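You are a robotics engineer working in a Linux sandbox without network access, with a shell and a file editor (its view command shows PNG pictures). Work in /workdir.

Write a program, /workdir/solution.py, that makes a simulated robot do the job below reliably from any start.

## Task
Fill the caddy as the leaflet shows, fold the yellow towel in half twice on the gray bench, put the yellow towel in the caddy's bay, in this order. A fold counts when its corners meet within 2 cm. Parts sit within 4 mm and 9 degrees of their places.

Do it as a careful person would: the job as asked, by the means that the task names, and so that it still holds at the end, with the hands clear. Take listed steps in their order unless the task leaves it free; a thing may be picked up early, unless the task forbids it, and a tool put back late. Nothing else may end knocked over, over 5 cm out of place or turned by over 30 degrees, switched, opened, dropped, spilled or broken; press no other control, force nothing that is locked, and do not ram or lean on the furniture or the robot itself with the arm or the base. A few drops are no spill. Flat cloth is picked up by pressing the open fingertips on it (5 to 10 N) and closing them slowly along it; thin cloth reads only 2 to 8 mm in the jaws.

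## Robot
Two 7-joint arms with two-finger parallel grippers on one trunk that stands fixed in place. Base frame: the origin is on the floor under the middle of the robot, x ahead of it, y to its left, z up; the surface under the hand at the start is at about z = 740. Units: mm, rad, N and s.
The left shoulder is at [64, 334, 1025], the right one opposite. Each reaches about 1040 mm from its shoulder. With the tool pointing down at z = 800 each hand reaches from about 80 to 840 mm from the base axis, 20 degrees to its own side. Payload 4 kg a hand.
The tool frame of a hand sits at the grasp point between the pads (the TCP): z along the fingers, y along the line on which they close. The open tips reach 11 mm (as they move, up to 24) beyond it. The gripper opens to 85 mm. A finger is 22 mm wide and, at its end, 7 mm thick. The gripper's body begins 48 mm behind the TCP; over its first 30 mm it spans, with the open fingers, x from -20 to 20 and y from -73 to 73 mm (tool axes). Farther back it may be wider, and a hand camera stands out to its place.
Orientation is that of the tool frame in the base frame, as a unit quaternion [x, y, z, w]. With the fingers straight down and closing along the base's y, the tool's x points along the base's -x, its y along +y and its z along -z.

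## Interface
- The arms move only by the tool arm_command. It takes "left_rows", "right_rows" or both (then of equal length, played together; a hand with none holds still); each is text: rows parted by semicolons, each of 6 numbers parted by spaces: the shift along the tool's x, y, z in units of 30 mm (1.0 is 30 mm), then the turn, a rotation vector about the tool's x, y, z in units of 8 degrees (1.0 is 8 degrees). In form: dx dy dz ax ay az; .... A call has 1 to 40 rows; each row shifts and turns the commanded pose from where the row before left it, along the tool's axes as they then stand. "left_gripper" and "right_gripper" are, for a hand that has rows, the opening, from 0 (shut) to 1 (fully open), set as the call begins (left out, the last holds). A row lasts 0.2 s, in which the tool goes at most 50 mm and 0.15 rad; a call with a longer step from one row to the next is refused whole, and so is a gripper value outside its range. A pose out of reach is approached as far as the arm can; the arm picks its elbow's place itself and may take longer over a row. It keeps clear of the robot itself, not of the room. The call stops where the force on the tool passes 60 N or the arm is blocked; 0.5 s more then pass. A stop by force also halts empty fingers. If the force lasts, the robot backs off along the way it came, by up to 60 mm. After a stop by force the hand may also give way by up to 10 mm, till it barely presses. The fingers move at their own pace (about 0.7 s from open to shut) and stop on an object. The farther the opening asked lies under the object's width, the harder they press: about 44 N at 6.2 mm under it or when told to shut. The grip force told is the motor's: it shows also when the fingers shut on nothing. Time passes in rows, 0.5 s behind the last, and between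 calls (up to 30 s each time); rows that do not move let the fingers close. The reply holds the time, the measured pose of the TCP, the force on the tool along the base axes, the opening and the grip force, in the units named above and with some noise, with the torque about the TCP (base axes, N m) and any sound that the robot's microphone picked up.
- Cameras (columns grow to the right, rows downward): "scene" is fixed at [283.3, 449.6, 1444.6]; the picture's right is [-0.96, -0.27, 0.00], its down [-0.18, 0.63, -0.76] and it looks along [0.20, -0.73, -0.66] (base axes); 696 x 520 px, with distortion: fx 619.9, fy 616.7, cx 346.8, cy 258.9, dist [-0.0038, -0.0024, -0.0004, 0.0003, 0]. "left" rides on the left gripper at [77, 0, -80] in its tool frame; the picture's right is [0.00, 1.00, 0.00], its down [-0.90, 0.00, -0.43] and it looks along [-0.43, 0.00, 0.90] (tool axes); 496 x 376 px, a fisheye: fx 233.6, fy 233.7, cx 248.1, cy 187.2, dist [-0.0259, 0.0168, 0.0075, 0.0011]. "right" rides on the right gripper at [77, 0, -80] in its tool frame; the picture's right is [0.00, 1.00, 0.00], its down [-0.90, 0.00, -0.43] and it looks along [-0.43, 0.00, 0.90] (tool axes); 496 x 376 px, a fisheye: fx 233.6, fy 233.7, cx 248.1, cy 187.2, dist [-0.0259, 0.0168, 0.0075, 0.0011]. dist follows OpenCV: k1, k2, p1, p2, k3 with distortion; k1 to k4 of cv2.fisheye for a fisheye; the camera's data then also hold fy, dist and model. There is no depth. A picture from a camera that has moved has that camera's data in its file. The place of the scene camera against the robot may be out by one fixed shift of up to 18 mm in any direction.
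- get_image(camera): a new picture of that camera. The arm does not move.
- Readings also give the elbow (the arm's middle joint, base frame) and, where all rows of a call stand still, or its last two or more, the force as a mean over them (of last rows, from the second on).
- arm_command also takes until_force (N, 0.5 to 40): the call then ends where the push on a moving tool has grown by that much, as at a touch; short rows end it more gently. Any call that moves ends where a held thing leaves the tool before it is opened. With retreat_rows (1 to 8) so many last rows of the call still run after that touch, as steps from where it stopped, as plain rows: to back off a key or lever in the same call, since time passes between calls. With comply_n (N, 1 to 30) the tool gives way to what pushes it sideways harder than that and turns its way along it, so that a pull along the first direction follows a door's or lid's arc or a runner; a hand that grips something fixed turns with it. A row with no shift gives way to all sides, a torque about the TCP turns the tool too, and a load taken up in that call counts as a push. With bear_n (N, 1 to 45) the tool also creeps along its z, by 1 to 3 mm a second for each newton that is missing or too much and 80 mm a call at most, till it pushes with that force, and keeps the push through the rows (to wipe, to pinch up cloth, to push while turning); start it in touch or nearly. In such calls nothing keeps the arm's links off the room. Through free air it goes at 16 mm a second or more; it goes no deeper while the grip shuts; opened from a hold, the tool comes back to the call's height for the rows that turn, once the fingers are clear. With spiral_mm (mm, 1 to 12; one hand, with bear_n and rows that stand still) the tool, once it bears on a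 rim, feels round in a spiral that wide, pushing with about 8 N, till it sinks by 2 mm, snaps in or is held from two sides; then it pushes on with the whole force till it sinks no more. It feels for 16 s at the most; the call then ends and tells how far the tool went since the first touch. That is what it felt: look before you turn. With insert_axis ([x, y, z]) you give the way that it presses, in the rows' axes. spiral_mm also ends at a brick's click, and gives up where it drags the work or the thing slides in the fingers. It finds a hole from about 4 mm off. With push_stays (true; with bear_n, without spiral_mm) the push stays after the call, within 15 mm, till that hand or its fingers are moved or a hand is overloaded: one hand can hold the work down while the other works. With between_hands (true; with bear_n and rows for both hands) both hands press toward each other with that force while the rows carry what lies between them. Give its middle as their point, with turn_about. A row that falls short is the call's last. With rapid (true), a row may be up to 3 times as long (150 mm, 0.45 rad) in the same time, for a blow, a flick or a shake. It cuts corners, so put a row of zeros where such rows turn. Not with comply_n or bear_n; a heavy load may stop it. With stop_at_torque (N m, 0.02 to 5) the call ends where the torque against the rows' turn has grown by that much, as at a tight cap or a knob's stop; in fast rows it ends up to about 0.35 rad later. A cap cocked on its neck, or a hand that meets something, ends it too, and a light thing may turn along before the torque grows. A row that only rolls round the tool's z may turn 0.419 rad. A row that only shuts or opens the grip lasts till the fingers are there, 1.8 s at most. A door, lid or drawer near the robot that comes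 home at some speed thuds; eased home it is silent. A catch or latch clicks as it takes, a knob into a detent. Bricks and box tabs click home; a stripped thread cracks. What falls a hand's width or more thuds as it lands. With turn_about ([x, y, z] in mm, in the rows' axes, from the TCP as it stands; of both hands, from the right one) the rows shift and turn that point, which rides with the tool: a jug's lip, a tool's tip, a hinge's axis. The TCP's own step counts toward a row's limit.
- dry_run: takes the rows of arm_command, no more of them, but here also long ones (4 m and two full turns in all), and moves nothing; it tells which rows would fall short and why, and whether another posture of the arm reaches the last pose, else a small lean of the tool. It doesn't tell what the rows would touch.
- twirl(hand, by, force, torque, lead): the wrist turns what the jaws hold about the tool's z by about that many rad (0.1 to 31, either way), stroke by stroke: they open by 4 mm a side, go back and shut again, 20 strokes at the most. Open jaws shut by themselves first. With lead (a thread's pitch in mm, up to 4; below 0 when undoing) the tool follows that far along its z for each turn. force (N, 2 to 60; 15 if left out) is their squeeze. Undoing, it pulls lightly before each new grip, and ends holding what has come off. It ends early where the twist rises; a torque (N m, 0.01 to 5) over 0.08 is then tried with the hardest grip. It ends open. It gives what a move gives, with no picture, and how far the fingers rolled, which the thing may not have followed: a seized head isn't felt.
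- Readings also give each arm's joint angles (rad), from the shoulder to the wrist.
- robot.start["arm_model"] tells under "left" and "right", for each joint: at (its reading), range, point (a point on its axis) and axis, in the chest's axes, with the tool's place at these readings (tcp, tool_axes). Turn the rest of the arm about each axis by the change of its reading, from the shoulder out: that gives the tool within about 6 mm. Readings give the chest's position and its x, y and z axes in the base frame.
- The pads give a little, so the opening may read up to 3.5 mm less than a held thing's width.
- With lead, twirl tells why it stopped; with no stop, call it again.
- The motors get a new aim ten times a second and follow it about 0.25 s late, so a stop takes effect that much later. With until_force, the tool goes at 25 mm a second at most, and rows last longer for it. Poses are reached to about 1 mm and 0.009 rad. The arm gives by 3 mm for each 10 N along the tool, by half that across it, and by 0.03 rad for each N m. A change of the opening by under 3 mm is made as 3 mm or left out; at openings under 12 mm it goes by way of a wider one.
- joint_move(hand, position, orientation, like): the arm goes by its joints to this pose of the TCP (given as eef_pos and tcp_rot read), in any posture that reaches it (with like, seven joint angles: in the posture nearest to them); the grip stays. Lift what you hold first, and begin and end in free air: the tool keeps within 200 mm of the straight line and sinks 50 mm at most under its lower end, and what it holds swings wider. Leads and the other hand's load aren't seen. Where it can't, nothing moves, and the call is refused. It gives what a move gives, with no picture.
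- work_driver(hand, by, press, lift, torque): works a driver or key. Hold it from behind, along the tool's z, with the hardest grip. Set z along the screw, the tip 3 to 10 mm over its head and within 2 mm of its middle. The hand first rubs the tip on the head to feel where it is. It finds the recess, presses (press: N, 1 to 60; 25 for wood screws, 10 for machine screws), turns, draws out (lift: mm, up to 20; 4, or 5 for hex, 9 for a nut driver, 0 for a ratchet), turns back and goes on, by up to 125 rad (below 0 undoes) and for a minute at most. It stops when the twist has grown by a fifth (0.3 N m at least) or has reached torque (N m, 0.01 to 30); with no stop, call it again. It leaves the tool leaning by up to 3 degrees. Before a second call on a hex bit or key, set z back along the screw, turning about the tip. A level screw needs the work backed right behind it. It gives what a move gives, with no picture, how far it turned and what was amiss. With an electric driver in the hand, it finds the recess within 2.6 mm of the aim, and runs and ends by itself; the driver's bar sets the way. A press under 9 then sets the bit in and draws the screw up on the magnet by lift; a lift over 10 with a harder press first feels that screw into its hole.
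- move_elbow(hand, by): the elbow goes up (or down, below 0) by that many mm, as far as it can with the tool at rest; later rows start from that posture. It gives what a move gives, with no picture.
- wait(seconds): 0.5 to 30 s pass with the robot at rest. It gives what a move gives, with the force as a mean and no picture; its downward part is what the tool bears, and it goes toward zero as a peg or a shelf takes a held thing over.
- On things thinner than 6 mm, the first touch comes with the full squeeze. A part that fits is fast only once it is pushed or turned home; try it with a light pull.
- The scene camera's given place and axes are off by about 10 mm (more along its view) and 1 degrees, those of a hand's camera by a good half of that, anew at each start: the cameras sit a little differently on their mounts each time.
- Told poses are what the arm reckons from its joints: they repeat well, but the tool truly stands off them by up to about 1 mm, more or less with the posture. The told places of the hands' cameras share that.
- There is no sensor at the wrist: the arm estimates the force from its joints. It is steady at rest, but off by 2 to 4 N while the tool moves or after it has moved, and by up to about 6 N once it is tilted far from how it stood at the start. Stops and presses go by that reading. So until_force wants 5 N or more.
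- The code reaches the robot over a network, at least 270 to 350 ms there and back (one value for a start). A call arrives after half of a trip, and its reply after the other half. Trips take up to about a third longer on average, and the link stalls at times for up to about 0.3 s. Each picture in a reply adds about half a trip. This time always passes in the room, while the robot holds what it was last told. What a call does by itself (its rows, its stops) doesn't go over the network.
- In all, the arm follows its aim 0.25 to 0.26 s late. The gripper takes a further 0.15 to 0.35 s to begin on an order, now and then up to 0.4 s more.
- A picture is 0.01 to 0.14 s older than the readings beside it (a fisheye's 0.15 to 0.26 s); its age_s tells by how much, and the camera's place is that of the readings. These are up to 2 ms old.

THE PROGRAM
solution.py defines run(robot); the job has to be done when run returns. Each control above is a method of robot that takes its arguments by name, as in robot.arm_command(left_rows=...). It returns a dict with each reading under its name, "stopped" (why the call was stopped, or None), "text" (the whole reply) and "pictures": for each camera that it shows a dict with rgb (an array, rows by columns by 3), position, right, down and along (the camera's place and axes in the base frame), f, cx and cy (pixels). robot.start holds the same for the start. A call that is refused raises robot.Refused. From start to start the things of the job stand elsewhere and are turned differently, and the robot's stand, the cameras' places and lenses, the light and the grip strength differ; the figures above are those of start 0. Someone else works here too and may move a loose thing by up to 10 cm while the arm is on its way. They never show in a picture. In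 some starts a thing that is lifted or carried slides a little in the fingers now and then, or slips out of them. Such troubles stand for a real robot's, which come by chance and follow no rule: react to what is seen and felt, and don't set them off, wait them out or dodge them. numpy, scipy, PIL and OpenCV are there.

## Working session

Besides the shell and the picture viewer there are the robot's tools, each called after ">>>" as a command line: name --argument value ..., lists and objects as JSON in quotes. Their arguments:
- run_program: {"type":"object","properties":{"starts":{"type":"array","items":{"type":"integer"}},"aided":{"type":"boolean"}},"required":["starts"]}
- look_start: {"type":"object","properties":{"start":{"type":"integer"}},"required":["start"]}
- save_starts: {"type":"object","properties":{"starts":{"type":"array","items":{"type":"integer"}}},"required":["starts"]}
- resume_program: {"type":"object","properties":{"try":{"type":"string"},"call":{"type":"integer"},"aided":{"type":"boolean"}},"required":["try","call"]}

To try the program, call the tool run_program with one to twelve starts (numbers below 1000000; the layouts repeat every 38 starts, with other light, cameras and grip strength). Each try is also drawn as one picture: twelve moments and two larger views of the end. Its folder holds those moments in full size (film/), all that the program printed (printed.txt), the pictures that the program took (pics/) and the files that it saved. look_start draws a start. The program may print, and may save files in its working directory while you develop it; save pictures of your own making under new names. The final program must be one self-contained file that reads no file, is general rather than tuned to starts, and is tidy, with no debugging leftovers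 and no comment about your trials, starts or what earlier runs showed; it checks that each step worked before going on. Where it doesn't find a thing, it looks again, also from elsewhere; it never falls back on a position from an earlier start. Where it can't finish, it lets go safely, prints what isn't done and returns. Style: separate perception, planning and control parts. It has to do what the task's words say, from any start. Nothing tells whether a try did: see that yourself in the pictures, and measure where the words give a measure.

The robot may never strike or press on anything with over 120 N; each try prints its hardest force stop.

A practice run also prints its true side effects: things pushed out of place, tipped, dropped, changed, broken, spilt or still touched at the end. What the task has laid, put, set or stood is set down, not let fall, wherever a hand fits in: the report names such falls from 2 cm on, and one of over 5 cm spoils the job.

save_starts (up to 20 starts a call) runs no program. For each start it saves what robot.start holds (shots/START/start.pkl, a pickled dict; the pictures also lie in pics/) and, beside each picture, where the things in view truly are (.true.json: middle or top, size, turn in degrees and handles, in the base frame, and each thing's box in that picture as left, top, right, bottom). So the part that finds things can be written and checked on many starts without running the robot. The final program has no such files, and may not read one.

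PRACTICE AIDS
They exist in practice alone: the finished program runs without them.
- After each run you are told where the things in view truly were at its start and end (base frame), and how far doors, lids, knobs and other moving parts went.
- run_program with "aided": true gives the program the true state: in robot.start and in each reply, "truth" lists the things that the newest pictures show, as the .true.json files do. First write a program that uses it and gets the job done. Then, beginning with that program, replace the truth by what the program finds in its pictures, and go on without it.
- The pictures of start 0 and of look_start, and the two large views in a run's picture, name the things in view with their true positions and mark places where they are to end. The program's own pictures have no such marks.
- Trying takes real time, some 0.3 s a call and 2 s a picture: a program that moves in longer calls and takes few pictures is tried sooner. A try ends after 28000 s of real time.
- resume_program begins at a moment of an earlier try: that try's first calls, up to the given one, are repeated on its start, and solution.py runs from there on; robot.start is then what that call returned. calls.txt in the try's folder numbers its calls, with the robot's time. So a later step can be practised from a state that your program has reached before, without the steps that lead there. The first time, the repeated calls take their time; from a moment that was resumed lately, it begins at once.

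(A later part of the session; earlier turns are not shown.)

```bash
cd /workdir && cat src/40_arm.py src/50_job.py src/90_dev.py exp/lab1.py exp/_th.py exp/_fh.py exp/tw.py
```

```text
# ============================================================================
# Control: the arms
# ============================================================================

class Trouble(Exception):
    """A step did not work out; the text says which and how."""


class Arm:
    """One arm, its gripper and its camera."""

    def __init__(self, rig, side):
        self.rig, self.side = rig, side
        start = rig.robot.start
        self.reach = Reach(start["arm_model"][side], np.array(start["chest position"], float))
        self.mount = np.zeros(6)
        self.aim = self.pose  # the pose that the motors were last sent to

    def _read(self, name):
        return self.rig.reading[f"{self.side}_{name}"]

    @property
    def pose(self):
        return Pose(self._read("eef_pos"), Rotation.from_quat(self._read("tcp_rot")).as_matrix())

    @property
    def joints(self):
        return np.array(self._read("joint angles"), float)

    @property
    def force(self):
        return np.array(self._read("wrist_force"), float)

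    @property
    def width(self):
        return float(self._read("width"))

    @property
    def grip_force(self):
        return float(self._read("finger_force"))

    def holds(self):
        return self.width > 1 and self.grip_force > 5

    def look(self):
        picture = self.rig.robot.get_image(camera=self.side)["pictures"][self.side]
        return View(picture, self.mount, self.pose, self.width)

    def move(self, *goals, **options):
        """Go through the poses in straight lines; tells why the motion stopped, or None."""
        return self.rig.move({self: goals}, **options)

    def shift(self, shift, **options):
        return self.move(self.aim.shifted(shift), **options)

    def hold_still(self, rows=1, opening=None, **options):
        return self.rig.play({self: [self.aim] * rows}, opening, 0, **options)

    def set_opening(self, opening):
        self.hold_still(1, opening)

    def go(self, goal, relief, opening=None, load=None):
        """Go to a pose over everything in the relief, with the points of a load in the tool frame."""
        self.raise_elbow()
        for by_joints in (False, True):
            if by_joints:
                self.move(next(overhead_poses(self.reach, self.pose), self.pose), opening=opening)
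                self.regroup(next(overhead_poses(self.reach, goal), goal), goal)
            path = route(self.reach, relief, self.aim, goal, self.joints, max(self.width, opening or 0), load,
                         -1.0 if by_joints else -0.03)
            if path:
                self.run(path, opening)
            if self.is_at(goal):
                return
        raise Trouble(f"the {self.side} arm cannot get to a pose")

    def raise_elbow(self):
        shoulder_angle = self.reach.posture([self.pose])[0][0, 1]
        sag = self.reach.shoulder[2] + self.reach.upper * np.cos(shoulder_angle) - self._read("elbow")[2]
        if sag > 30:
            self.rig.note(self.rig.robot.move_elbow(hand=self.side, by=float(min(sag, 400))))

    def run(self, path, opening=None):
        stopped = self.rig.play({self: path}, opening)
        if stopped:
            raise Trouble(f"the {self.side} arm was stopped on its way: {stopped}")

    def look_at(self, point, camera, relief, facing=None):
        """A view of a point from about a place, or None if the arm can't get one."""
        pose = vantage(self.reach, relief, point, camera, self.joints, facing)
        if pose is None:
            return None
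        self.go(pose, relief)
        return self.look()

    def is_at(self, goal, slack=9.0):
        return self.pose.is_near(goal, slack, 0.06)

    def regroup(self, goal, onward=None):
        """Go to a pose by the joints, ending in a posture that is untwisted there or at an onward pose."""
        onward = onward or goal
        like = self.reach.follow(between(onward, goal, 12), self.reach.posture([onward])[0][0])[1]
        try:
            self.rig.note(self.rig.robot.joint_move(
                hand=self.side, position=goal.p.tolist(), like=like.tolist(),
                orientation=Rotation.from_matrix(goal.R).as_quat().tolist()))
        except self.rig.robot.Refused as refusal:
            raise Trouble(f"the {self.side} arm cannot reach a pose: {refusal}")


def row_text(start, end):
    step = start.inverse() @ end
    return " ".join(f"{x:.5f}" for x in (*step.p / 30, *Rotation.from_matrix(step.R).as_rotvec(degrees=True) / 8))


class Rig:
    """The link to the robot: turns paths into rows and keeps the newest reading."""

    def __init__(self, robot):
        self.robot, self.reading = robot, robot.start
        self.left, self.right = Arm(self, "left"), Arm(self, "right")

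    def other(self, arm):
        return self.left if arm is self.right else self.right

    def note(self, reading):
        """Take in a reading. An aim that its arm has not reached is given up; a near one is nudged toward it."""
        self.reading = reading
        for arm in (self.left, self.right):
            near = arm.is_at(arm.aim, 3.0)
            arm.aim = between(arm.aim, arm.pose, 4)[0] if near else arm.pose

    def play(self, paths, opening=None, settle=1, **options):
        """Run dense paths of equal length, one pose a row; tells why the motion stopped, or None."""
        paths = {arm: path + path[-1:] * settle for arm, path in paths.items()}
        for first in range(0, len(next(iter(paths.values()))), 40):
            for arm, path in paths.items():
                poses = [path[first - 1] if first else arm.aim] + path[first:first + 40]
                options[f"{arm.side}_rows"] = ";".join(row_text(a, b) for a, b in zip(poses, poses[1:]))
                arm.aim = poses[-1]
                if opening is not None:
                    options[f"{arm.side}_gripper"] = float(np.clip(opening / FULL_OPENING, 0, 1))
            self.note(self.robot.arm_command(**options))
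            if self.reading["stopped"]:
                return self.reading["stopped"]
        return None

    def move(self, goals, step=45.0, opening=None, settle=1, **options):
        """Take one or both hands through their poses, in step with each other."""
        paths, poses = {arm: [] for arm in goals}, {arm: arm.aim for arm in goals}
        for stage in zip(*goals.values()):
            count = max(rows_needed(poses[arm], goal, step) for arm, goal in zip(goals, stage))
            for arm, goal in zip(goals, stage):
                paths[arm] += between(poses[arm], goal, count)
                poses[arm] = goal
        return self.play(paths, opening, settle, **options)


# ============================================================================
# The job
# ============================================================================

def run(robot):
    rig = Rig(robot)
    undone = ["filling the caddy", "folding the towel and laying it in the bay"]
    try:
        scene, views = survey(rig)
        folder = Folder(rig, scene)
        folder.clear_caddy()
        find_parts(rig.right, scene, views)
        Packer(rig.right, scene).fill()
        undone.pop(0)
        folder.fold_and_stow()
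        undone.pop(0)
    except (Trouble, robot.Refused) as trouble:
        print(f"Not done: {' and '.join(undone)} ({trouble}).")
    withdraw(rig)
    if not undone:
        print("Done: the caddy is filled and the folded towel lies in its bay.")


def withdraw(rig):
    """Leave both hands empty and clear of everything."""
    for arm in (rig.left, rig.right):
        try:
            if arm.holds():
                arm.move(arm.pose.at_height(BENCH_Z), until_force=8)
                arm.set_opening(min(arm.width + 16, FULL_OPENING))
            rise_and_park(arm)
        except (Trouble, rig.robot.Refused) as trouble:
            print(f"The {arm.side} arm is not parked: {trouble}.")
import builtins, os, time, pickle, json
np.set_printoptions(precision=1, suppress=True, linewidth=170)
_log = open('log.txt', 'w')
def log(*a): builtins.print(*a, file=_log, flush=True)
try: START = int(os.getcwd().split('start')[-1])
except ValueError: START = -1
class Spy:
    """wraps the robot: logs calls, keeps truth"""
    def __init__(s, robot):
        s.r = robot; s.start = robot.start; s.Refused = robot.Refused; s.t0 = time.time(); s.n = 0
        s.truth = {}; s.rec = []; s.trace = []; s.last = robot.start; s.note(robot.start)
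    def note(s, r):
        for t in r.get('truth') or []: s.truth[t['name']] = t
    def __getattr__(s, name):
        f = getattr(s.r, name)
        def g(**kw):
            r = f(**kw); s.n += 1; s.note(r)
            if name == 'get_image':
                log(f"#{s.n} img {kw['camera']}")
                s.rec.append(dict(n=s.n, camera=kw['camera'], truth=r.get('truth'), reading={k: v for k, v in s.last.items() if k not in ('pictures', 'text', 'truth', 'arm_model')}))
                pickle.dump(s.rec, open('rec.pkl', 'wb'))
            elif name != 'dry_run':
                s.last = r
                if 'yellow towel' in s.truth: s.trace.append(dict(n=s.n, t=r['time'], C=np.array(s.truth['yellow towel']['own_corners'], float), **{h: (np.array(r[h + '_eef_pos']), np.array(r[h + '_tcp_rot']), r[h + '_width']) for h in ('left', 'right')})); pickle.dump(s.trace, open('trace.pkl', 'wb'))
                hs = [h for h in ('left', 'right') if h + '_rows' in kw or kw.get('hand') == h]
                opts = {k: (round(v, 2) if isinstance(v, float) else v) for k, v in kw.items() if 'rows' not in k and k not in ('position', 'orientation', 'like', 'hand')}
                if 'out of reach' in r['text'] or 'fell short' in r['text']: log('!! SHORT', [l[:160] for l in r['text'].split('\n') if 'reach' in l or 'short' in l][:1])
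                extra = [l for l in r['text'].split('\n') if l and l.split(':')[0] not in r and not l.startswith('truth')]
                log(f"  #{s.n} {name[:5]} t{r['time']} r{time.time()-s.t0:.0f}", *[f"{h[0]}{np.array(r[h+'_eef_pos'])} F{np.array(r[h+'_wrist_force'])} w{r[h+'_width']}/{r[h+'_finger_force']:.0f} q{np.array(r[h+'_joint angles'])[2:]}" for h in hs], opts or '', (r['stopped'] or '')[:75], *extra)
            return r
        return g
    def at(s, name):
        t = s.truth[name]; return np.array(t.get('centre', t.get('top')), float)
def for_cam(c, R): return Pose(np.array(c, float) - R @ CAMERA_AT, R)
def wrapm(cls, name, after):
    f = getattr(cls, name)
    def g(self, *a, **k):
        r = f(self, *a, **k); after(self, r, *a, **k); return r
    setattr(cls, name, g)
PLAN = {3: 'nf nf fw fw n0 n0', 13: 'fw fw n0 n0 nf nf', 22: 'n0 n0 nf nf fw fw', 29: 'nf nf n0 n0 fw fw'}
def run(robot):
    spy = Spy(robot); rig = Rig(spy); towel_hook(spy, 20, 640); mode = ['fw']; last_way = [1]
    def rel(F):
        s, half = pair_pinch(*map(F.fingertips, F.arms)); return I(Pose(s.point, rot_z(s.direction)).local(corners(spy)))
    def put_down(self, holds, length, way):
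        m = mode[0]; last_way[0] = way
        last = Station(self.place + vec(way * length / 2, 0, 6 if m == 'nf' else 12), 0, way * 15 if m == 'nf' else 0)
        log('!!   hang', m, way, f'half{holds[self.left].aside:.0f} len{length}', rel(self), [a.width for a in self.arms], [a.force[1] for a in self.arms])
        self.convey(holds, laying(last, length, way)); log('!!   laid', rel(self))
        if m == 'fw':
            rig.play({arm: [arm.aim] for arm in self.arms}, 28, 0); log('!!   open', rel(self)); self.left.look()
            rig.move({arm: [arm.aim.shifted(vec(x, SIDES[arm.side] * y, z)) for x, y, z in ((0, 0, -8), (50, 8, -8), (55, 8, 80))] for arm in self.arms}, 15, settle=0)
        else:
            self.release(list(holds), 40 if m == 'nf' else 28)
        self.left.look()
    Folder.put_down = put_down
    try:
        scene = load_scene(rig, f'046_start{START}'); F = Folder(rig, scene); todo = PLAN[START].split(); first = True
        while todo:
            try:
                F.rest(F.left); o = F.look(F.place, 400, 3); p = o.panel(10); reaches = {arm.side: arm.reach for arm in F.arms}
                if caddy_gaps(o.border, scene.caddy).min() < 0: F.fetch()
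                elif o.area < 0.5 * np.prod(TOWEL) or best_hem(p, reaches).flaw > 80: mode[0] = 'fw'; first = True; F.open_out(o)
                else:
                    H = list(hems(p)); h = best_hem(p, reaches) if first else H[0 if last_way[0] > 0 else 2]; first = False
                    mode[0] = todo.pop(0)
                    if h.way > 0 and mode[0] == 'fw': mode[0] = 'nf'
                    if mode[0] == 'fw': h.way = 1
                    F.lay_anew(h)
            except (Trouble, spy.Refused) as t: print('trouble', t); F.let_go()
        Folder.is_neat = lambda s, p, f: misfit(p, f) < 2
        F.fold_and_stow(); print('DONE', spread(spy), I(scene.caddy.local(corners(spy))))
    except (Trouble, Enough) as t: print('FAILED', t)
def print(*a): log('!!', *a); builtins.print(*a)
def corners(spy): return np.array(spy.truth['yellow towel']['own_corners'], float)
def spread(spy):
    C = corners(spy); return round(max(distance(a, b) for a in C for b in C))
def I(a): return str(np.round(a).astype(int).tolist()).replace(', ', ',')
class Enough(Exception): pass
def towel_hook(spy, limit=99, until=9999):
    count = [0]
    def before(name):
        f = getattr(Folder, name)
        def g(self, *a, **k):
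            count[0] += 1
            if count[0] > limit or spy.last['time'] > until: raise Enough()
            log('!! STEP', name, f'#{spy.n} t{spy.last["time"]}'); return f(self, *a, **k)
        setattr(Folder, name, g)
    for n in ('fetch', 'open_out', 'lay_anew', 'fold_sheet', 'fold_strip', 'stow'): before(n)
    def looked(self, o, *a, **k):
        sc = self.scene
        pickle.dump(dict(bench=sc.bench, frames=[(f.p, f.R) for f in (sc.caddy, sc.board, sc.leaflet)], mount=self.right.mount), open('scene.pkl', 'wb'))
        if 'yellow towel' not in spy.truth: return
        C = corners(spy); p = o.panel(10)
        if misfit(p, self.folds) < 4:
            F = Pose(p.middle, rot_z(p.direction)); L = F.local(C)
            pairs = sorted(distance(a, b) for a, b in itertools.combinations(C, 2))
            log(f'!!   panel#{spy.n} f{self.folds} m{misfit(p, self.folds):.2f}', I(p.middle[:2]), round(p.direction), 'L', p.lengths, 'W', p.widths, 'stray', I(p.strays), 'blunt', I(p.blunts), 'C', I(L), I([pairs[:4], pairs[:2], pairs[-1:]][self.folds]))
        else: log(f'!!   look#{spy.n}', f'area {o.area / np.prod(TOWEL):.2f}', 'cut', len(o.cut), 'flaws', I([h.flaw for h in hems(p)]), 'C', I(C - self.site.corner))
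    wrapm(Folder, 'look', looked)
    def pinched(self, r, holds, station, *a, **k):
        if 'yellow towel' not in spy.truth: return
        C = corners(spy)
        log('!!   pinch', *[f"{arm.side[0]} w{arm.width} at{I(self.fingertips(arm)[:2] - self.site.corner[:2])} corner {min(distance(c, arm.pose.apply(FINGERTIPS)) for c in C):.0f}" for arm in holds])
    wrapm(Folder, 'pinch', pinched)
    wrapm(Folder, 'gather', lambda self, r, poses, op, *a: all(self.has_cloth(arm) for arm in poses) or log(f'!!   MISS#{spy.n} op{op}', *[f'{arm.side[0]} w{arm.width} lean{180 - tilt_of(arm.pose):.0f}' for arm in poses]))
    def caught(self, r, arm):
        C = corners(spy); k = np.argmin([distance(c, arm.pose.p) for c in C])
        log(f'!!   caught {arm.side[0]} w{arm.width} L{r:.0f} corner{k}', I(arm.pose.local(C[k])), 'z', I(C[:, 2]))
    wrapm(Folder, 'catch_lowest', caught)
    f = hanging_tip
    def tip(views, top, bite):
        t = f(views, top, bite); C = corners(spy); log('!!   tip', None if t is None else I(t - top), 'true', I(C[C[:, 2].argmin()] - top)); return t
    globals()['hanging_tip'] = tip
def load_scene(rig, run):
    d = pickle.load(open(f'/workdir/runs/{run}/scene.pkl', 'rb')); rig.right.mount = d['mount']
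    return Scene(d['bench'], *[Pose(*f) for f in d['frames']])
def hook(spy):
    def err(part, pose):
        t = spy.truth.get(part.name)
        return f"err{pose.apply(part.middle) - t['centre']} tilt {tilt_of(pose):.1f}/{t['tilt']}" + (f" yaw {wrap(pose.yaw - t['yaw'] - 90, 90):.1f}" if part.turns else '') if t else ''
    def found(tag):
        def after(sc, r, part, *a, **k):
            f = sc.parts.get(part); log('>', tag, part.name, r, f and f'{f.likeness:.2f} ' + err(part, f.pose))
        return after
    for n in ('confirm', 'confirm_in_hole', 'seek'): wrapm(Scene, n, found(n))
    wrapm(Scene, 'finding_in_hole', lambda sc, r, part, v: log('> inhole', part.name, f'{r.likeness:.2f}', err(part, r.pose)))
    wrapm(Scene, 'held_pose', lambda sc, r, part, view, exp: log('> held', 'slid' if distance(r.p, exp.p) > 0.01 else 'same', r.p - exp.p, f'L{likeness(sc.sights(part, [view], view.tool.p), view.tool @ r):.2f}', err(part, view.tool @ r)))
    def cad(sc, r, *a):
        t = spy.truth['green caddy']; log('> caddy', r, np.round(sc.caddy.p[:2], 2).tolist(), f'{sc.caddy.yaw:.2f}', t['centre'], t['yaw'] + 90)
    wrapm(Scene, 'confirm_caddy', cad)
    f = Packer.feel_into_hole
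    def lower(self, part, place):
        r = f(self, part, place); log('> lowered', r, self.arm.pose.p - place.p); return r
    Packer.feel_into_hole = lower
    g = Packer.pick
    def pick(self, part, plan):
        fl = lambda P: f"{wrap(bearing(P.R[:,1])+90):.0f}/{np.degrees(np.arcsin(P.R[2,0])):.0f}"
        log('>> PLAN', part.name, f'{plan.cost:.1f}', (plan.start @ plan.grip.tool).p, fl(plan.start @ plan.grip.tool), '->', (plan.target @ plan.grip.tool).p, fl(plan.target @ plan.grip.tool), plan.grip.opening)
        return g(self, part, plan)
    Packer.pick = pick
def run(robot):
    spy = Spy(robot); rig = Rig(spy); towel_hook(spy, 10, 450)
    try:
        scene, views = survey(rig); folder = Folder(rig, scene)
        calibrate_camera(rig.right, scene, views); scene.bench = find_bench(views); log('> mount', rig.right.mount.round(2).tolist())
        folder.fold_and_stow(); print('DONE', spread(spy), I(scene.caddy.local(corners(spy))))
    except (Trouble, Enough) as t: print('FAILED', t)
```

```bash
cd /workdir && cat lg.sh && ./lg.sh 047 '!!' | cut -c1-260 | head -250
```

```text
#!/bin/bash
# lg.sh RUN [pattern]: summary lines of a run's log
d=$(ls -d /workdir/runs/$1* | head -${3:-9}); for r in $d; do echo "== ${r##*/}"; grep -- "${2:-^!!}" $r/log.txt | cut -c1-200; done
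== 047_start13
!!   look#3 area 0.22 cut 0 flaws [227,191,193] C [[94,18,1],[39,73,24],[188,31,1],[194,-59,3]]
!! STEP fetch #3 t15.1
!!   look#5 area 0.20 cut 0 flaws [256,205,199] C [[94,18,1],[39,73,24],[188,31,1],[194,-59,3]]
!!   pinch r w2.7 at[57,67] corner 23
!!   look#19 area 0.28 cut 0 flaws [110,256,141] C [[194,100,19],[340,34,21],[158,206,7],[145,242,4]]
!! STEP open_out #19 t48.8
!!   pinch l w3.7 at[114,192] corner 21
!!   tip [16,-55,-276] true [12,-51,-298]
!!   caught r w2.0 L279 corner1 [19,-1,-4] z [1125,1102,1301,1367]
!!   tip [-16,33,-336] true [-17,50,-353]
!!   caught l w2.0 L338 corner3 [14,0,11] z [1172,1378,1167,1045]
!!   look#55 area 0.54 cut 103 flaws [59,185,138] C [[96,170,8],[324,-10,8],[132,212,3],[289,400,25]]
!!   pinch r w2.4 at[116,174] corner 14
!!   hang fw 1 half142 len270.0 [[0,-150,338],[17,-120,61],[90,86,124],[0,158,342]] [2.0, 2.4] [np.float64(-2.5), np.float64(1.0)]
!!   laid [[0,-149,26],[-264,-105,1],[-162,64,1],[0,158,26]]
!!   open [[8,-145,25],[-263,-104,1],[-162,64,1],[13,152,18]]
!!   look#70 area 0.81 cut 0 flaws [81,31,48] C [[340,13,1],[48,56,1],[143,228,1],[318,298,22]]
!! STEP lay_anew #70 t173.5
!!   pinch l w2.0 at[65,65] corner 2 r w2.0 at[330,28] corner 13
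!!   hang fw 1 half137 len293.0 [[0,-148,334],[0,142,326],[-5,139,40],[14,-131,40]] [2.0, 2.0] [np.float64(-2.7), np.float64(1.4)]
!!   laid [[0,-148,20],[-1,143,10],[-274,152,1],[-279,-140,1]]
!!   open [[-13,-134,24],[-12,143,13],[-274,153,1],[-276,-140,1]]
!!   panel#86 f0 m0.65 [505,202] -3 L [309.8 310.6] W [294.1 290.6] stray [6,2,2,7] blunt [10,2,2,1] C [[153,-148,7],[150,134,11],[-155,147,1],[-159,-146,1]] [282,293,305,313]
!! STEP lay_anew #86 t220.6
!!   pinch l w3.1 at[90,315] corner 17 r w2.0 at[73,56] corner 13
!!   hang fw 1 half133 len293.0 [[-13,-172,43],[-1,107,26],[1,150,321],[-1,-143,324]] [2.0, 2.0] [np.float64(-3.3), np.float64(3.1)]
!!   laid [[-276,-174,1],[-301,115,1],[0,148,4],[0,-144,12]]
!!   open [[-276,-175,1],[-297,114,1],[10,136,16],[3,-139,15]]
!!   panel#102 f0 m0.80 [478,162] 3 L [310.2 308.2] W [289.2 294.6] stray [5,3,3,5] blunt [1,6,4,4] C [[-154,-148,1],[-159,141,1],[155,147,6],[152,-136,11]] [283,289,307,314]
!! STEP lay_anew #102 t258.5
!!   pinch l w2.4 at[47,259] corner 14 r w2.4 at[66,0] corner 22
!!   hang n0 -1 half131 len293.0 [[0,-152,327],[-1,147,327],[-11,147,42],[4,-131,48]] [2.4, 2.4] [np.float64(-1.7), np.float64(2.7)]
!!   laid [[-1,-152,11],[-1,146,12],[284,148,6],[279,-138,12]]
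!!   panel#117 f0 m1.48 [450,177] -1 L [297.2 300.3] W [293.2 284.5] stray [4,15,5,6] blunt [1,3,0,8] C [[-163,-144,4],[-148,141,1],[146,150,6],[145,-136,12]] [286,286,294,308]
!! STEP lay_anew #117 t295.3
!!   pinch l w2.4 at[311,285] corner 13 r w2.4 at[304,23] corner 9
!!   hang n0 1 half133 len293.0 [[-7,-149,40],[4,139,49],[0,149,325],[0,-133,335]] [2.4, 2.4] [np.float64(-3.7), np.float64(1.4)]
!!   laid [[-285,-147,4],[-278,145,1],[0,148,11],[0,-133,20]]
!!   panel#135 f0 m1.63 [480,180] 0 L [299.  311.4] W [284.4 293.9] stray [5,3,12,13] blunt [2,5,3,16] C [[-156,-146,4],[-150,146,1],[149,149,3],[151,-123,8]] [272,292,299,308]
!! STEP lay_anew #135 t341.7
!!   pinch l w2.4 at[64,287] corner 15 r w2.0 at[58,23] corner 14
!!   hang nf -1 half133 len293.0 [[0,-148,327],[-1,149,327],[-5,149,42],[38,-119,50]] [2.4, 2.0] [np.float64(-2.9), np.float64(1.5)]
!!   laid [[0,-147,9],[0,149,6],[282,166,2],[292,-111,11]]
!!   panel#152 f0 m1.19 [451,189] 4 L [303.9 306.2] W [292.3 288.6] stray [6,6,9,8] blunt [3,8,1,13] C [[-156,-146,7],[-148,140,1],[153,147,2],[146,-130,11]] [277,285,301,302]
!! STEP lay_anew #152 t386.2
!!   pinch l w2.4 at[304,306] corner 21 r w2.4 at[315,53] corner 12
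!!   hang nf 1 half129 len293.0 [[-13,-160,49],[1,127,49],[0,152,327],[1,-133,338]] [2.4, 2.4] [np.float64(-2.2), np.float64(2.6)]
!!   laid [[-283,-152,6],[-279,137,1],[0,151,6],[-3,-132,17]]
!!   panel#167 f0 m1.21 [479,168] -1 L [296.4 304.7] W [290.4 294. ] stray [6,4,14,12] blunt [1,7,2,17] C [[-152,-147,6],[-149,142,1],[146,145,11],[147,-125,10]] [270,289,295,300]
!! STEP fold_sheet #167 t423.1
!!   pinch l w2.4 at[201,276] corner 131 r w2.4 at[199,12] corner 131
!!   panel#181 f1 m0.52 [479,147] 28 L [295.4 294.8] W [155.4 156.1] stray [7,5,1,7] blunt [8,1,1,1] C [[-147,76,19],[141,74,1],[150,71,7],[-132,67,8]] [11,21]
!! STEP fold_strip #181 t463.3
!!   pinch l w4.1 at[168,175] corner 102 r w6.5 at[228,65] corner 166
!!   panel#202 f2 m1.71 [430,141] -2 L [179. 133.] W [160.8 152.5] stray [22,21,9,3] blunt [3,28,2,3] C [[-62,76,23],[-52,75,9],[-93,48,1],[-58,67,5]] [50]
!! STEP stow #202 t519.2
!!   pinch r w8.2 at[155,119] corner 88
!!   panel#214 f2 m1.39 [525,-139] -8 L [160.1 159.9] W [155.6 129.7] stray [21,11,11,20] blunt [25,1,2,1] C [[80,48,28],[70,55,15],[54,79,10],[70,44,9]] [44]
!! DONE 44 [[136,54,28],[126,61,15],[112,86,10],[127,50,9]]
== 047_start22
!!   look#3 area 0.23 cut 0 flaws [205,154,252] C [[242,-39,1],[182,32,20],[337,-4,18],[392,-34,2]]
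!! STEP fetch #3 t15.0
!!   look#7 area 0.21 cut 0 flaws [220,156,252] C [[242,-39,1],[182,32,20],[337,-4,18],[392,-34,2]]
!!   pinch r w3.3 at[210,22] corner 17
!!   look#18 area 0.32 cut 0 flaws [240,65,188] C [[275,174,1],[347,66,14],[159,177,5],[145,133,1]]
!! STEP open_out #18 t50.1
!!   pinch l w2.2 at[111,184] corner 35
!!   tip [58,-26,-262] true [64,-28,-286]
!!   caught r w1.5 L269 corner1 [30,4,4] z [1212,1106,1173,1332]
!!   tip [-6,53,-294] true [12,60,-323]
!!   caught l w1.5 L296 corner3 [30,6,17] z [1185,1367,1172,1071]
!!   look#54 area 0.58 cut 106 flaws [36,68,221] C [[92,182,1],[313,-9,7],[162,225,2],[295,408,20]]
!!   pinch r w1.9 at[111,189] corner 14
!!   hang fw 1 half133 len293.0 [[0,-148,331],[14,-81,60],[-2,-6,184],[5,162,335]] [1.5, 1.9] [np.float64(-2.1), np.float64(2.3)]
!!   laid [[1,-148,18],[-254,-49,1],[-123,2,1],[5,162,19]]
!!   open [[6,-148,22],[-253,-49,1],[-122,3,1],[-7,154,28]]
!!   look#69 area 0.59 cut 0 flaws [192,51,49] C [[351,2,5],[76,106,1],[205,159,1],[342,305,1]]
!! STEP lay_anew #69 t172.8
!!   pinch l w4.4 at[363,291] corner 33 r w1.5 at[342,17] corner 16
!!   hang n0 1 half144 len270.0 [[0,-156,342],[-3,-97,66],[44,112,111],[-28,130,308]] [3.0, 1.5] [np.float64(-3.1), np.float64(3.6)]
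!!   laid [[0,-155,25],[-252,-107,2],[-153,96,1],[-33,133,12]]
!!   look#84 area 0.71 cut 0 flaws [74,46,37] C [[298,27,24],[54,60,2],[153,263,1],[274,320,1]]
!! STEP lay_anew #84 t211.1
!!   MISS#90 op28.0 l w1.9 lean2 r w0.0 lean2
!!   pinch l w1.9 at[125,286] corner 25 r w3.0 at[67,75] corner 10
!!   hang n0 -1 half117 len293.0 [[1,-100,65],[0,-130,329],[-16,112,289],[45,133,79]] [1.9, 2.2] [np.float64(-4.5), np.float64(3.0)]
!!   laid [[255,-106,1],[0,-130,14],[16,106,1],[213,58,19]]
!!   look#103 area 0.70 cut 0 flaws [72,24,94] C [[290,34,1],[9,12,3],[59,242,1],[247,198,18]]
!! STEP lay_anew #103 t257.9
!!   MISS#109 op28.0 l w0.0 lean2 r w1.5 lean2
!!   pinch l w3.3 at[242,256] corner 65 r w1.5 at[277,50] corner 10
!!   hang nf 1 half106 len293.0 [[0,-119,326],[-3,-103,48],[-63,71,83],[-15,62,362]] [3.3, 1.5] [np.float64(-2.1), np.float64(1.8)]
!!   laid [[1,-120,7],[-276,-92,2],[-245,112,5],[-10,48,37]]
!!   look#122 area 0.68 cut 0 flaws [96,19,88] C [[338,2,2],[54,35,3],[85,240,4],[328,161,15]]
!! STEP lay_anew #122 t303.5
!!   pinch l w1.5 at[92,227] corner 11 r w1.9 at[65,51] corner 12
!!   hang nf -1 half137 len293.0 [[-1,-145,61],[0,-152,331],[1,150,327],[38,120,74]] [1.5, 1.9] [np.float64(-2.5), np.float64(2.0)]
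!!   laid [[266,-155,1],[1,-152,10],[0,150,6],[264,149,1]]
!!   panel#137 f0 m1.94 [455,91] 2 L [272.7 287.9] W [305.1 281.6] stray [27,7,5,4] blunt [0,0,7,6] C [[138,-149,1],[-144,-141,1],[-123,166,8],[143,157,1]] [266,282,306,307]
!! STEP lay_anew #137 t344.5
!!   pinch l w1.9 at[289,295] corner 9 r w2.2 at[290,20] corner 10
!!   hang nf 1 half139 len293.0 [[1,-152,324],[4,-152,65],[2,155,62],[0,151,326]] [1.9, 2.2] [np.float64(-3.5), np.float64(3.7)]
!!   laid [[0,-152,6],[-263,-156,1],[-265,157,3],[1,151,4]]
!!   panel#154 f0 m0.75 [500,104] 0 L [286.5 285.8] W [310.4 314.4] stray [5,3,4,5] blunt [7,5,5,6] C [[142,-154,1],[-139,-157,1],[-142,156,3],[142,147,1]] [281,284,301,313]
!! STEP lay_anew #154 t390.7
!!   pinch l w1.5 at[75,307] corner 12 r w2.2 at[78,22] corner 13
!!   hang fw 1 half143 len270.0 [[0,-165,66],[0,-158,327],[0,156,331],[6,137,52]] [1.5, 2.2] [np.float64(-2.7), np.float64(3.1)]
!!   laid [[-256,-168,11],[0,-159,11],[1,156,14],[-267,136,13]]
!!   open [[-252,-168,11],[-1,-134,30],[13,163,5],[-269,135,13]]
!!   panel#170 f0 m0.27 [476,100] 5 L [291.4 292.3] W [313.5 311. ] stray [4,5,2,2] blunt [3,7,4,1] C [[-142,-154,11],[144,-155,13],[148,156,5],[-135,149,13]] [284,286,304,312]
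!! STEP fold_sheet #170 t428.1
!!   pinch l w3.0 at[172,303] corner 120 r w2.2 at[194,19] corner 126
!!   panel#184 f1 m0.35 [492,60] 28 L [313.6 315.7] W [146.7 145.7] stray [5,3,3,3] blunt [5,5,1,1] C [[-154,64,18],[-155,64,1],[154,71,1],[151,63,14]] [15,17]
!! STEP fold_strip #184 t468.7
!!   pinch l w4.8 at[169,168] corner 120 r w3.3 at[229,66] corner 171
!!   panel#198 f2 m0.37 [448,53] 0 L [158.8 155.6] W [147.2 145.2] stray [4,4,3,1] blunt [3,7,1,1] C [[-71,68,21],[-80,65,7],[-76,69,6],[-61,56,1]] [25]
!! STEP stow #198 t510.6
!!   pinch r w5.2 at[158,114] corner 81
!!   panel#210 f2 m1.24 [553,-216] 12 L [164.3 127.5] W [142.7 129.9] stray [13,6,19,13] blunt [18,3,1,6] C [[75,49,23],[64,69,14],[68,64,13],[70,65,7]] [24]
!! DONE 24 [[121,74,23],[108,92,14],[112,88,13],[114,89,7]]
== 047_start29
!!   look#3 area 0.25 cut 0 flaws [166,192,221] C [[189,5,1],[168,81,24],[273,-6,1],[225,-68,2]]
!! STEP open_out #3 t14.9
!!   pinch r w3.2 at[177,65] corner 15
!!   tip [-37,24,-309] true [-51,-6,-372]
!!   caught l w1.7 L311 corner2 [-48,22,-10] z [1150,1384,1136,1025]
!!   tip [4,-80,-258] true [35,-71,-281]
!!   caught r w2.3 L265 corner1 [17,9,28] z [1231,1119,1167,1339]
!!   tip [12,16,-312] true [6,21,-329]
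!!   caught l w1.7 L313 corner3 [16,1,10] z [1178,1378,1174,1068]
!!   look#50 area 0.51 cut 56 flaws [57,211,97] C [[139,206,1],[311,-1,5],[101,190,3],[290,403,27]]
!!   pinch r w3.5 at[121,196] corner 17
!!   hang fw 1 half131 len293.0 [[-61,156,115],[-4,-74,32],[-5,-150,313],[0,148,343]] [1.7, 1.7] [np.float64(-1.7), np.float64(3.2)]
!!   laid [[-201,205,11],[-279,-77,11],[-3,-150,3],[1,149,26]]
!!   open [[-200,205,5],[-278,-76,10],[-11,-151,6],[-11,130,28]]
!!   panel#65 f0 m2.95 [581,64] -16 L [261.6 303.6] W [270.8 300.8] stray [18,5,3,10] blunt [6,7,3,2] C [[-143,144,5],[-137,-147,10],[167,-135,15],[77,140,16]] [220,289,291,304]
!! STEP lay_anew #65 t152.0
!!   pinch l w1.7 at[150,336] corner 11 r w1.7 at[81,79] corner 14
!!   hang nf -1 half136 len293.0 [[-4,145,319],[0,-145,338],[9,-151,24],[-4,141,23]] [1.7, 1.7] [np.float64(-2.9), np.float64(3.5)]
!!   laid [[-5,147,1],[3,-146,17],[298,-154,6],[302,141,1]]
!!   panel#80 f0 m0.83 [523,42] 0 L [307.9 312.2] W [294.  290.2] stray [4,5,3,2] blunt [3,6,3,2] C [[-146,148,1],[-158,-140,9],[153,-148,5],[156,147,1]] [288,295,302,311]
!! STEP lay_anew #80 t192.2
!!   MISS#86 op28.0 l w0.0 lean2 r w1.7 lean1
!!   pinch l w2.3 at[328,283] corner 7 r w1.7 at[324,18] corner 15
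!!   hang nf 1 half135 len293.0 [[-5,162,46],[-19,-122,28],[0,-151,327],[1,144,325]] [2.3, 1.7] [np.float64(-1.7), np.float64(3.1)]
!!   laid [[-281,164,1],[-297,-128,10],[-1,-151,9],[1,144,7]]
!!   panel#99 f0 m1.74 [534,55] -1 L [297.9 316.3] W [309.5 266.3] stray [16,26,12,8] blunt [13,1,2,12] C [[-149,151,1],[-154,-141,10],[156,-146,2],[146,143,1]] [289,292,294,310]
!! STEP lay_anew #99 t236.8
!!   pinch l w1.7 at[54,287] corner 32 r w1.7 at[45,46] corner 24
!!   hang n0 -1 half122 len293.0 [[8,148,343],[0,-142,342],[-9,-141,28],[-22,145,35]] [1.7, 1.7] [np.float64(-2.6), np.float64(4.6)]
!!   laid [[-2,149,27],[0,-142,28],[297,-145,1],[299,143,1]]
!!   panel#114 f0 m0.40 [517,38] 0 L [312.6 317.3] W [293.5 295.5] stray [4,2,3,4] blunt [7,3,3,5] C [[-156,147,4],[-158,-146,6],[156,-146,1],[157,142,1]] [288,293,313,314]
!! STEP lay_anew #114 t272.7
!!   pinch l w2.3 at[317,276] corner 11 r w2.0 at[321,16] corner 18
!!   hang n0 1 half131 len293.0 [[0,146,39],[-6,-145,39],[-1,-151,325],[1,143,325]] [2.3, 2.0] [np.float64(-2.4), np.float64(3.5)]
!!   laid [[-284,148,4],[-285,-145,6],[-1,-150,11],[2,144,12]]
!!   panel#129 f0 m0.58 [540,44] 1 L [311.5 310.6] W [292.1 296. ] stray [6,2,5,7] blunt [7,2,3,1] C [[-153,147,4],[-156,-145,6],[154,-146,10],[152,142,1]] [288,292,305,310]
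!! STEP lay_anew #129 t311.6
!!   pinch l w1.7 at[55,283] corner 14 r w2.3 at[57,19] corner 12
!!   hang fw 1 half134 len293.0 [[1,148,327],[0,-136,336],[-6,-161,32],[-14,128,23]] [1.7, 2.0] [np.float64(-2.3), np.float64(2.8)]
!!   laid [[1,149,16],[0,-134,23],[-285,-163,1],[-294,128,14]]
!!   open [[16,147,4],[13,-129,29],[-285,-162,1],[-293,129,14]]
!!   panel#145 f0 m1.80 [524,37] 3 L [330.5 333.2] W [309.  264.9] stray [16,25,19,7] blunt [9,2,22,8] C [[169,147,4],[166,-143,4],[-148,-146,1],[-141,145,14]] [290,291,310,314]
!! STEP lay_anew #145 t348.9
!!   MISS#151 op28.0 l w0.0 lean2 r w1.7 lean2
!!   pinch l w2.0 at[27,260] corner 25 r w1.7 at[50,25] corner 27
!!   hang fw 1 half119 len293.0 [[-18,147,30],[-20,-140,24],[-4,-148,330],[1,141,344]] [1.7, 1.7] [np.float64(-1.0), np.float64(4.0)]
!!   laid [[-297,145,1],[-298,-146,6],[7,-146,8],[1,141,26]]
!!   open [[-297,145,1],[-299,-146,6],[13,-151,9],[14,135,23]]
!!   panel#165 f0 m0.77 [528,28] -1 L [315.4 313.1] W [297.5 288.3] stray [2,15,5,2] blunt [3,3,1,3] C [[-158,146,1],[-154,-145,6],[158,-148,5],[158,146,1]] [291,294,312,316]
!! STEP fold_sheet #165 t395.8
!!   pinch l w2.3 at[186,270] corner 138 r w2.3 at[188,5] corner 138
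!!   panel#179 f1 m0.61 [539,13] 28 L [299.5 297.1] W [158.4 156.9] stray [5,6,1,2] blunt [3,8,1,1] C [[150,79,3],[-142,79,6],[-153,71,1],[142,78,1]] [8,14]
!! STEP fold_strip #179 t435.6
!!   pinch l w3.5 at[168,176] corner 113 r w3.2 at[229,64] corner 182
!!   panel#193 f2 m0.91 [508,13] -2 L [161.6 147.1] W [154.5 157.9] stray [10,10,4,4] blunt [2,12,3,6] C [[-60,83,1],[-62,79,11],[-83,69,1],[-65,78,2]] [27]
!! STEP stow #193 t477.2
!!   pinch r w6.7 at[170,124] corner 101
!!   panel#206 f2 m1.02 [623,-325] -29 L [170.7 142.2] W [148.6 121.9] stray [10,14,16,11] blunt [13,8,12,3] C [[77,58,7],[73,57,17],[65,76,7],[74,57,9]] [22]
!! DONE 22 [[132,71,7],[128,70,17],[121,89,7],[129,70,9]]
== 047_start3
!!   look#3 area 0.26 cut 0 flaws [218,136,206] C [[286,-47,1],[237,23,17],[380,-63,20],[398,-137,31]]
!! STEP fetch #3 t15.0
!!   look#5 area 0.24 cut 0 flaws [220,137,210] C [[286,-47,1],[237,23,17],[380,-63,20],[398,-137,31]]
!!   pinch r w2.7 at[263,6] corner 14
!!   look#18 area 0.31 cut 0 flaws [229,67,222] C [[267,155,7],[354,76,29],[166,159,16],[147,126,1]]
!! STEP open_out #18 t53.1
!!   pinch r w2.3 at[123,127] corner 17
!!   tip [-13,73,-300] true [-11,80,-315]
!!   caught l w2.3 L305 corner1 [18,0,19] z [1221,1077,1131,1377]
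!!   tip [-8,-40,-312] true [-26,-31,-334]
!!   caught r w2.1 L313 corner3 [30,0,4] z [1170,1377,1169,1054]
!!   look#53 area 0.49 cut 39 flaws [223,104,116] C [[118,184,5],[289,406,17],[113,195,1],[324,0,18]]
!!   pinch r w3.1 at[131,202] corner 13
!!   hang fw 1 half129 len293.0 [[1,-149,322],[-1,150,335],[30,190,83],[-36,-71,19]] [2.3, 2.1] [np.float64(-3.4), np.float64(2.0)]
!!   laid [[1,-146,10],[0,150,18],[-222,207,1],[-296,-81,8]]
!!   open [[12,-147,5],[-20,99,16],[-222,206,1],[-296,-80,8]]
!! SHORT ['right hand out of reach, approached as far as the arm can: row 4 (row 4: joint 4 at its end (1 is at the shoulder); short by 5.0 mm and 0.0 rad)']
!!   panel#68 f0 m2.21 [558,260] -13 L [292.7 319.9] W [275.4 299.7] stray [17,10,2,18] blunt [23,6,3,2] C [[165,-139,4],[84,113,13],[-149,147,1],[-149,-149,8]] [236,265,296,314]
!! STEP lay_anew #68 t176.2
!!   MISS#77 op28.0 l w0.0 lean2 r w0.0 lean2
!!   pinch l w2.3 at[114,338] corner 26 r w2.3 at[48,78] corner 6
!!   hang nf -1 half135 len293.0 [[12,-133,41],[34,152,64],[0,138,354],[0,-144,324]] [2.1, 2.3] [np.float64(-1.1), np.float64(2.3)]
!!   laid [[286,-138,3],[266,159,1],[6,137,31],[1,-144,5]]
!!   panel#92 f0 m1.63 [496,242] 5 L [299.1 327.4] W [297.1 287. ] stray [7,18,18,5] blunt [7,5,21,1] C [[157,-151,3],[157,145,1],[-143,146,5],[-139,-141,1]] [287,295,296,300]
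!! STEP lay_anew #92 t234.0
!!   MISS#100 op28.0 l w2.3 lean2 r w0.0 lean5
!!   MISS#104 op44.0 r w0.0 lean5
!!   MISS#108 op60.0 r w0.0 lean5
!! trouble the fingers did not catch it
!!   panel#118 f0 m1.69 [536,234] 14 L [301.7 310.6] W [309.2 256.8] stray [17,23,17,12] blunt [17,0,10,14] C [[155,-143,5],[144,137,1],[-151,144,5],[-145,-144,1]] [280,288,295,300]
!! STEP lay_anew #118 t295.3
!!   pinch l w1.7 at[290,306] corner 7 r w1.3 at[368,63] corner 16
!!   hang nf 1 half130 len293.0 [[15,-136,311],[2,139,323],[-14,150,28],[-1,-138,35]] [1.7, 0.4] [np.float64(-3.8), np.float64(2.8)]
!! trouble the hands did not get it to its place: stopped in row 31 (right hand): the held thing left the tool; the commanded pose is now the measured one
!!   look#138 area 0.64 cut 0 flaws [83,139,168] C [[176,-6,9],[269,130,1],[36,330,1],[-18,45,-17]]
!! STEP open_out #138 t353.4
!!   pinch l w1.7 at[43,307] corner 5
!! trouble the hands did not get it to its place: stopped in row 9 (left hand): the held thing left the tool; the commanded pose is now the measured one
!!   look#151 area 0.27 cut 0 flaws [173,180,176] C [[100,214,1],[116,306,1],[204,286,4],[77,165,31]]
!! STEP open_out #151 t386.1
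!!   pinch l w3.1 at[49,213] corner 44
!!   tip [-14,-89,-240] true [-28,-37,-233]
!!   tip [-27,-109,-246] true [-77,23,-240]
!!   tip [-18,-78,-234] true [-16,-42,-231]
!!   caught r w1.3 L239 corner3 [-6,0,24] z [1356,1295,1170,1166]
!!   tip [-12,4,-366] true [-8,4,-384]
!!   caught l w2.1 L367 corner1 [17,0,14] z [1141,1012,1132,1401]
!!   look#205 area 0.47 cut 52 flaws [222,206,76] C [[92,222,10],[290,405,22],[103,236,3],[289,12,8]]
!!   pinch r w2.1 at[110,227] corner 8
!!   hang fw 1 half127 len293.0 [[1,-149,333],[0,147,339],[0,-123,322],[7,-124,71]] [2.1, 2.1] [np.float64(-4.1), np.float64(3.0)]
!!   laid [[1,-149,20],[0,145,22],[0,-121,9],[-236,-131,1]]
!!   open [[5,-146,23],[-2,116,44],[-3,-124,9],[-236,-130,2]]
!! SHORT ['right hand out of reach, approached as far as the arm can: row 5 (row 5: joint 4 at its end (1 is at the shoulder); short by 14.0 mm and 0.0 rad)']
!!   look#220 area 0.45 cut 0 flaws [125,50,54] C [[377,1,6],[328,272,17],[366,25,31],[126,-16,2]]
!! STEP open_out #220 t538.6
!!   pinch r w2.3 at[143,8] corner 17
!!   tip [-48,51,-357] true [-43,51,-372]
!!   caught l w1.7 L362 corner1 [-12,1,31] z [1111,1049,1189,1394]
!!   tip [-14,-33,-298] true [1,-47,-320]
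!!   caught r w2.1 L298 corner3 [32,-2,22] z [1215,1407,1152,1066]
!!   look#253 area 0.54 cut 29 flaws [193,129,107] C [[109,232,5],[289,365,4],[146,135,2],[306,-14,1]]
!!   MISS#258 op28.0 r w0.0 lean9
!!   pinch r w2.3 at[128,235] corner 20
!!   hang fw 1 half132 len293.0 [[-13,-145,323],[-1,122,322],[-2,-21,130],[7,-115,54]] [1.7, 2.1] [np.float64(-1.5), np.float64(1.9)]
!!   laid [[-13,-146,9],[0,122,3],[-174,20,18],[-254,-98,10]]
!!   open [[-26,-147,8],[51,115,10],[-172,19,18],[-253,-97,11]]
!! SHORT ['right hand out of reach, approached as far as the arm can: row 5 (row 5: joint 4 at its end (1 is at the shoulder); short by 14.0 mm and 0.0 rad)']
!!   look#272 area 0.52 cut 0 flaws [157,74,103] C [[327,4,11],[377,266,10],[161,160,19],[97,29,13]]
```

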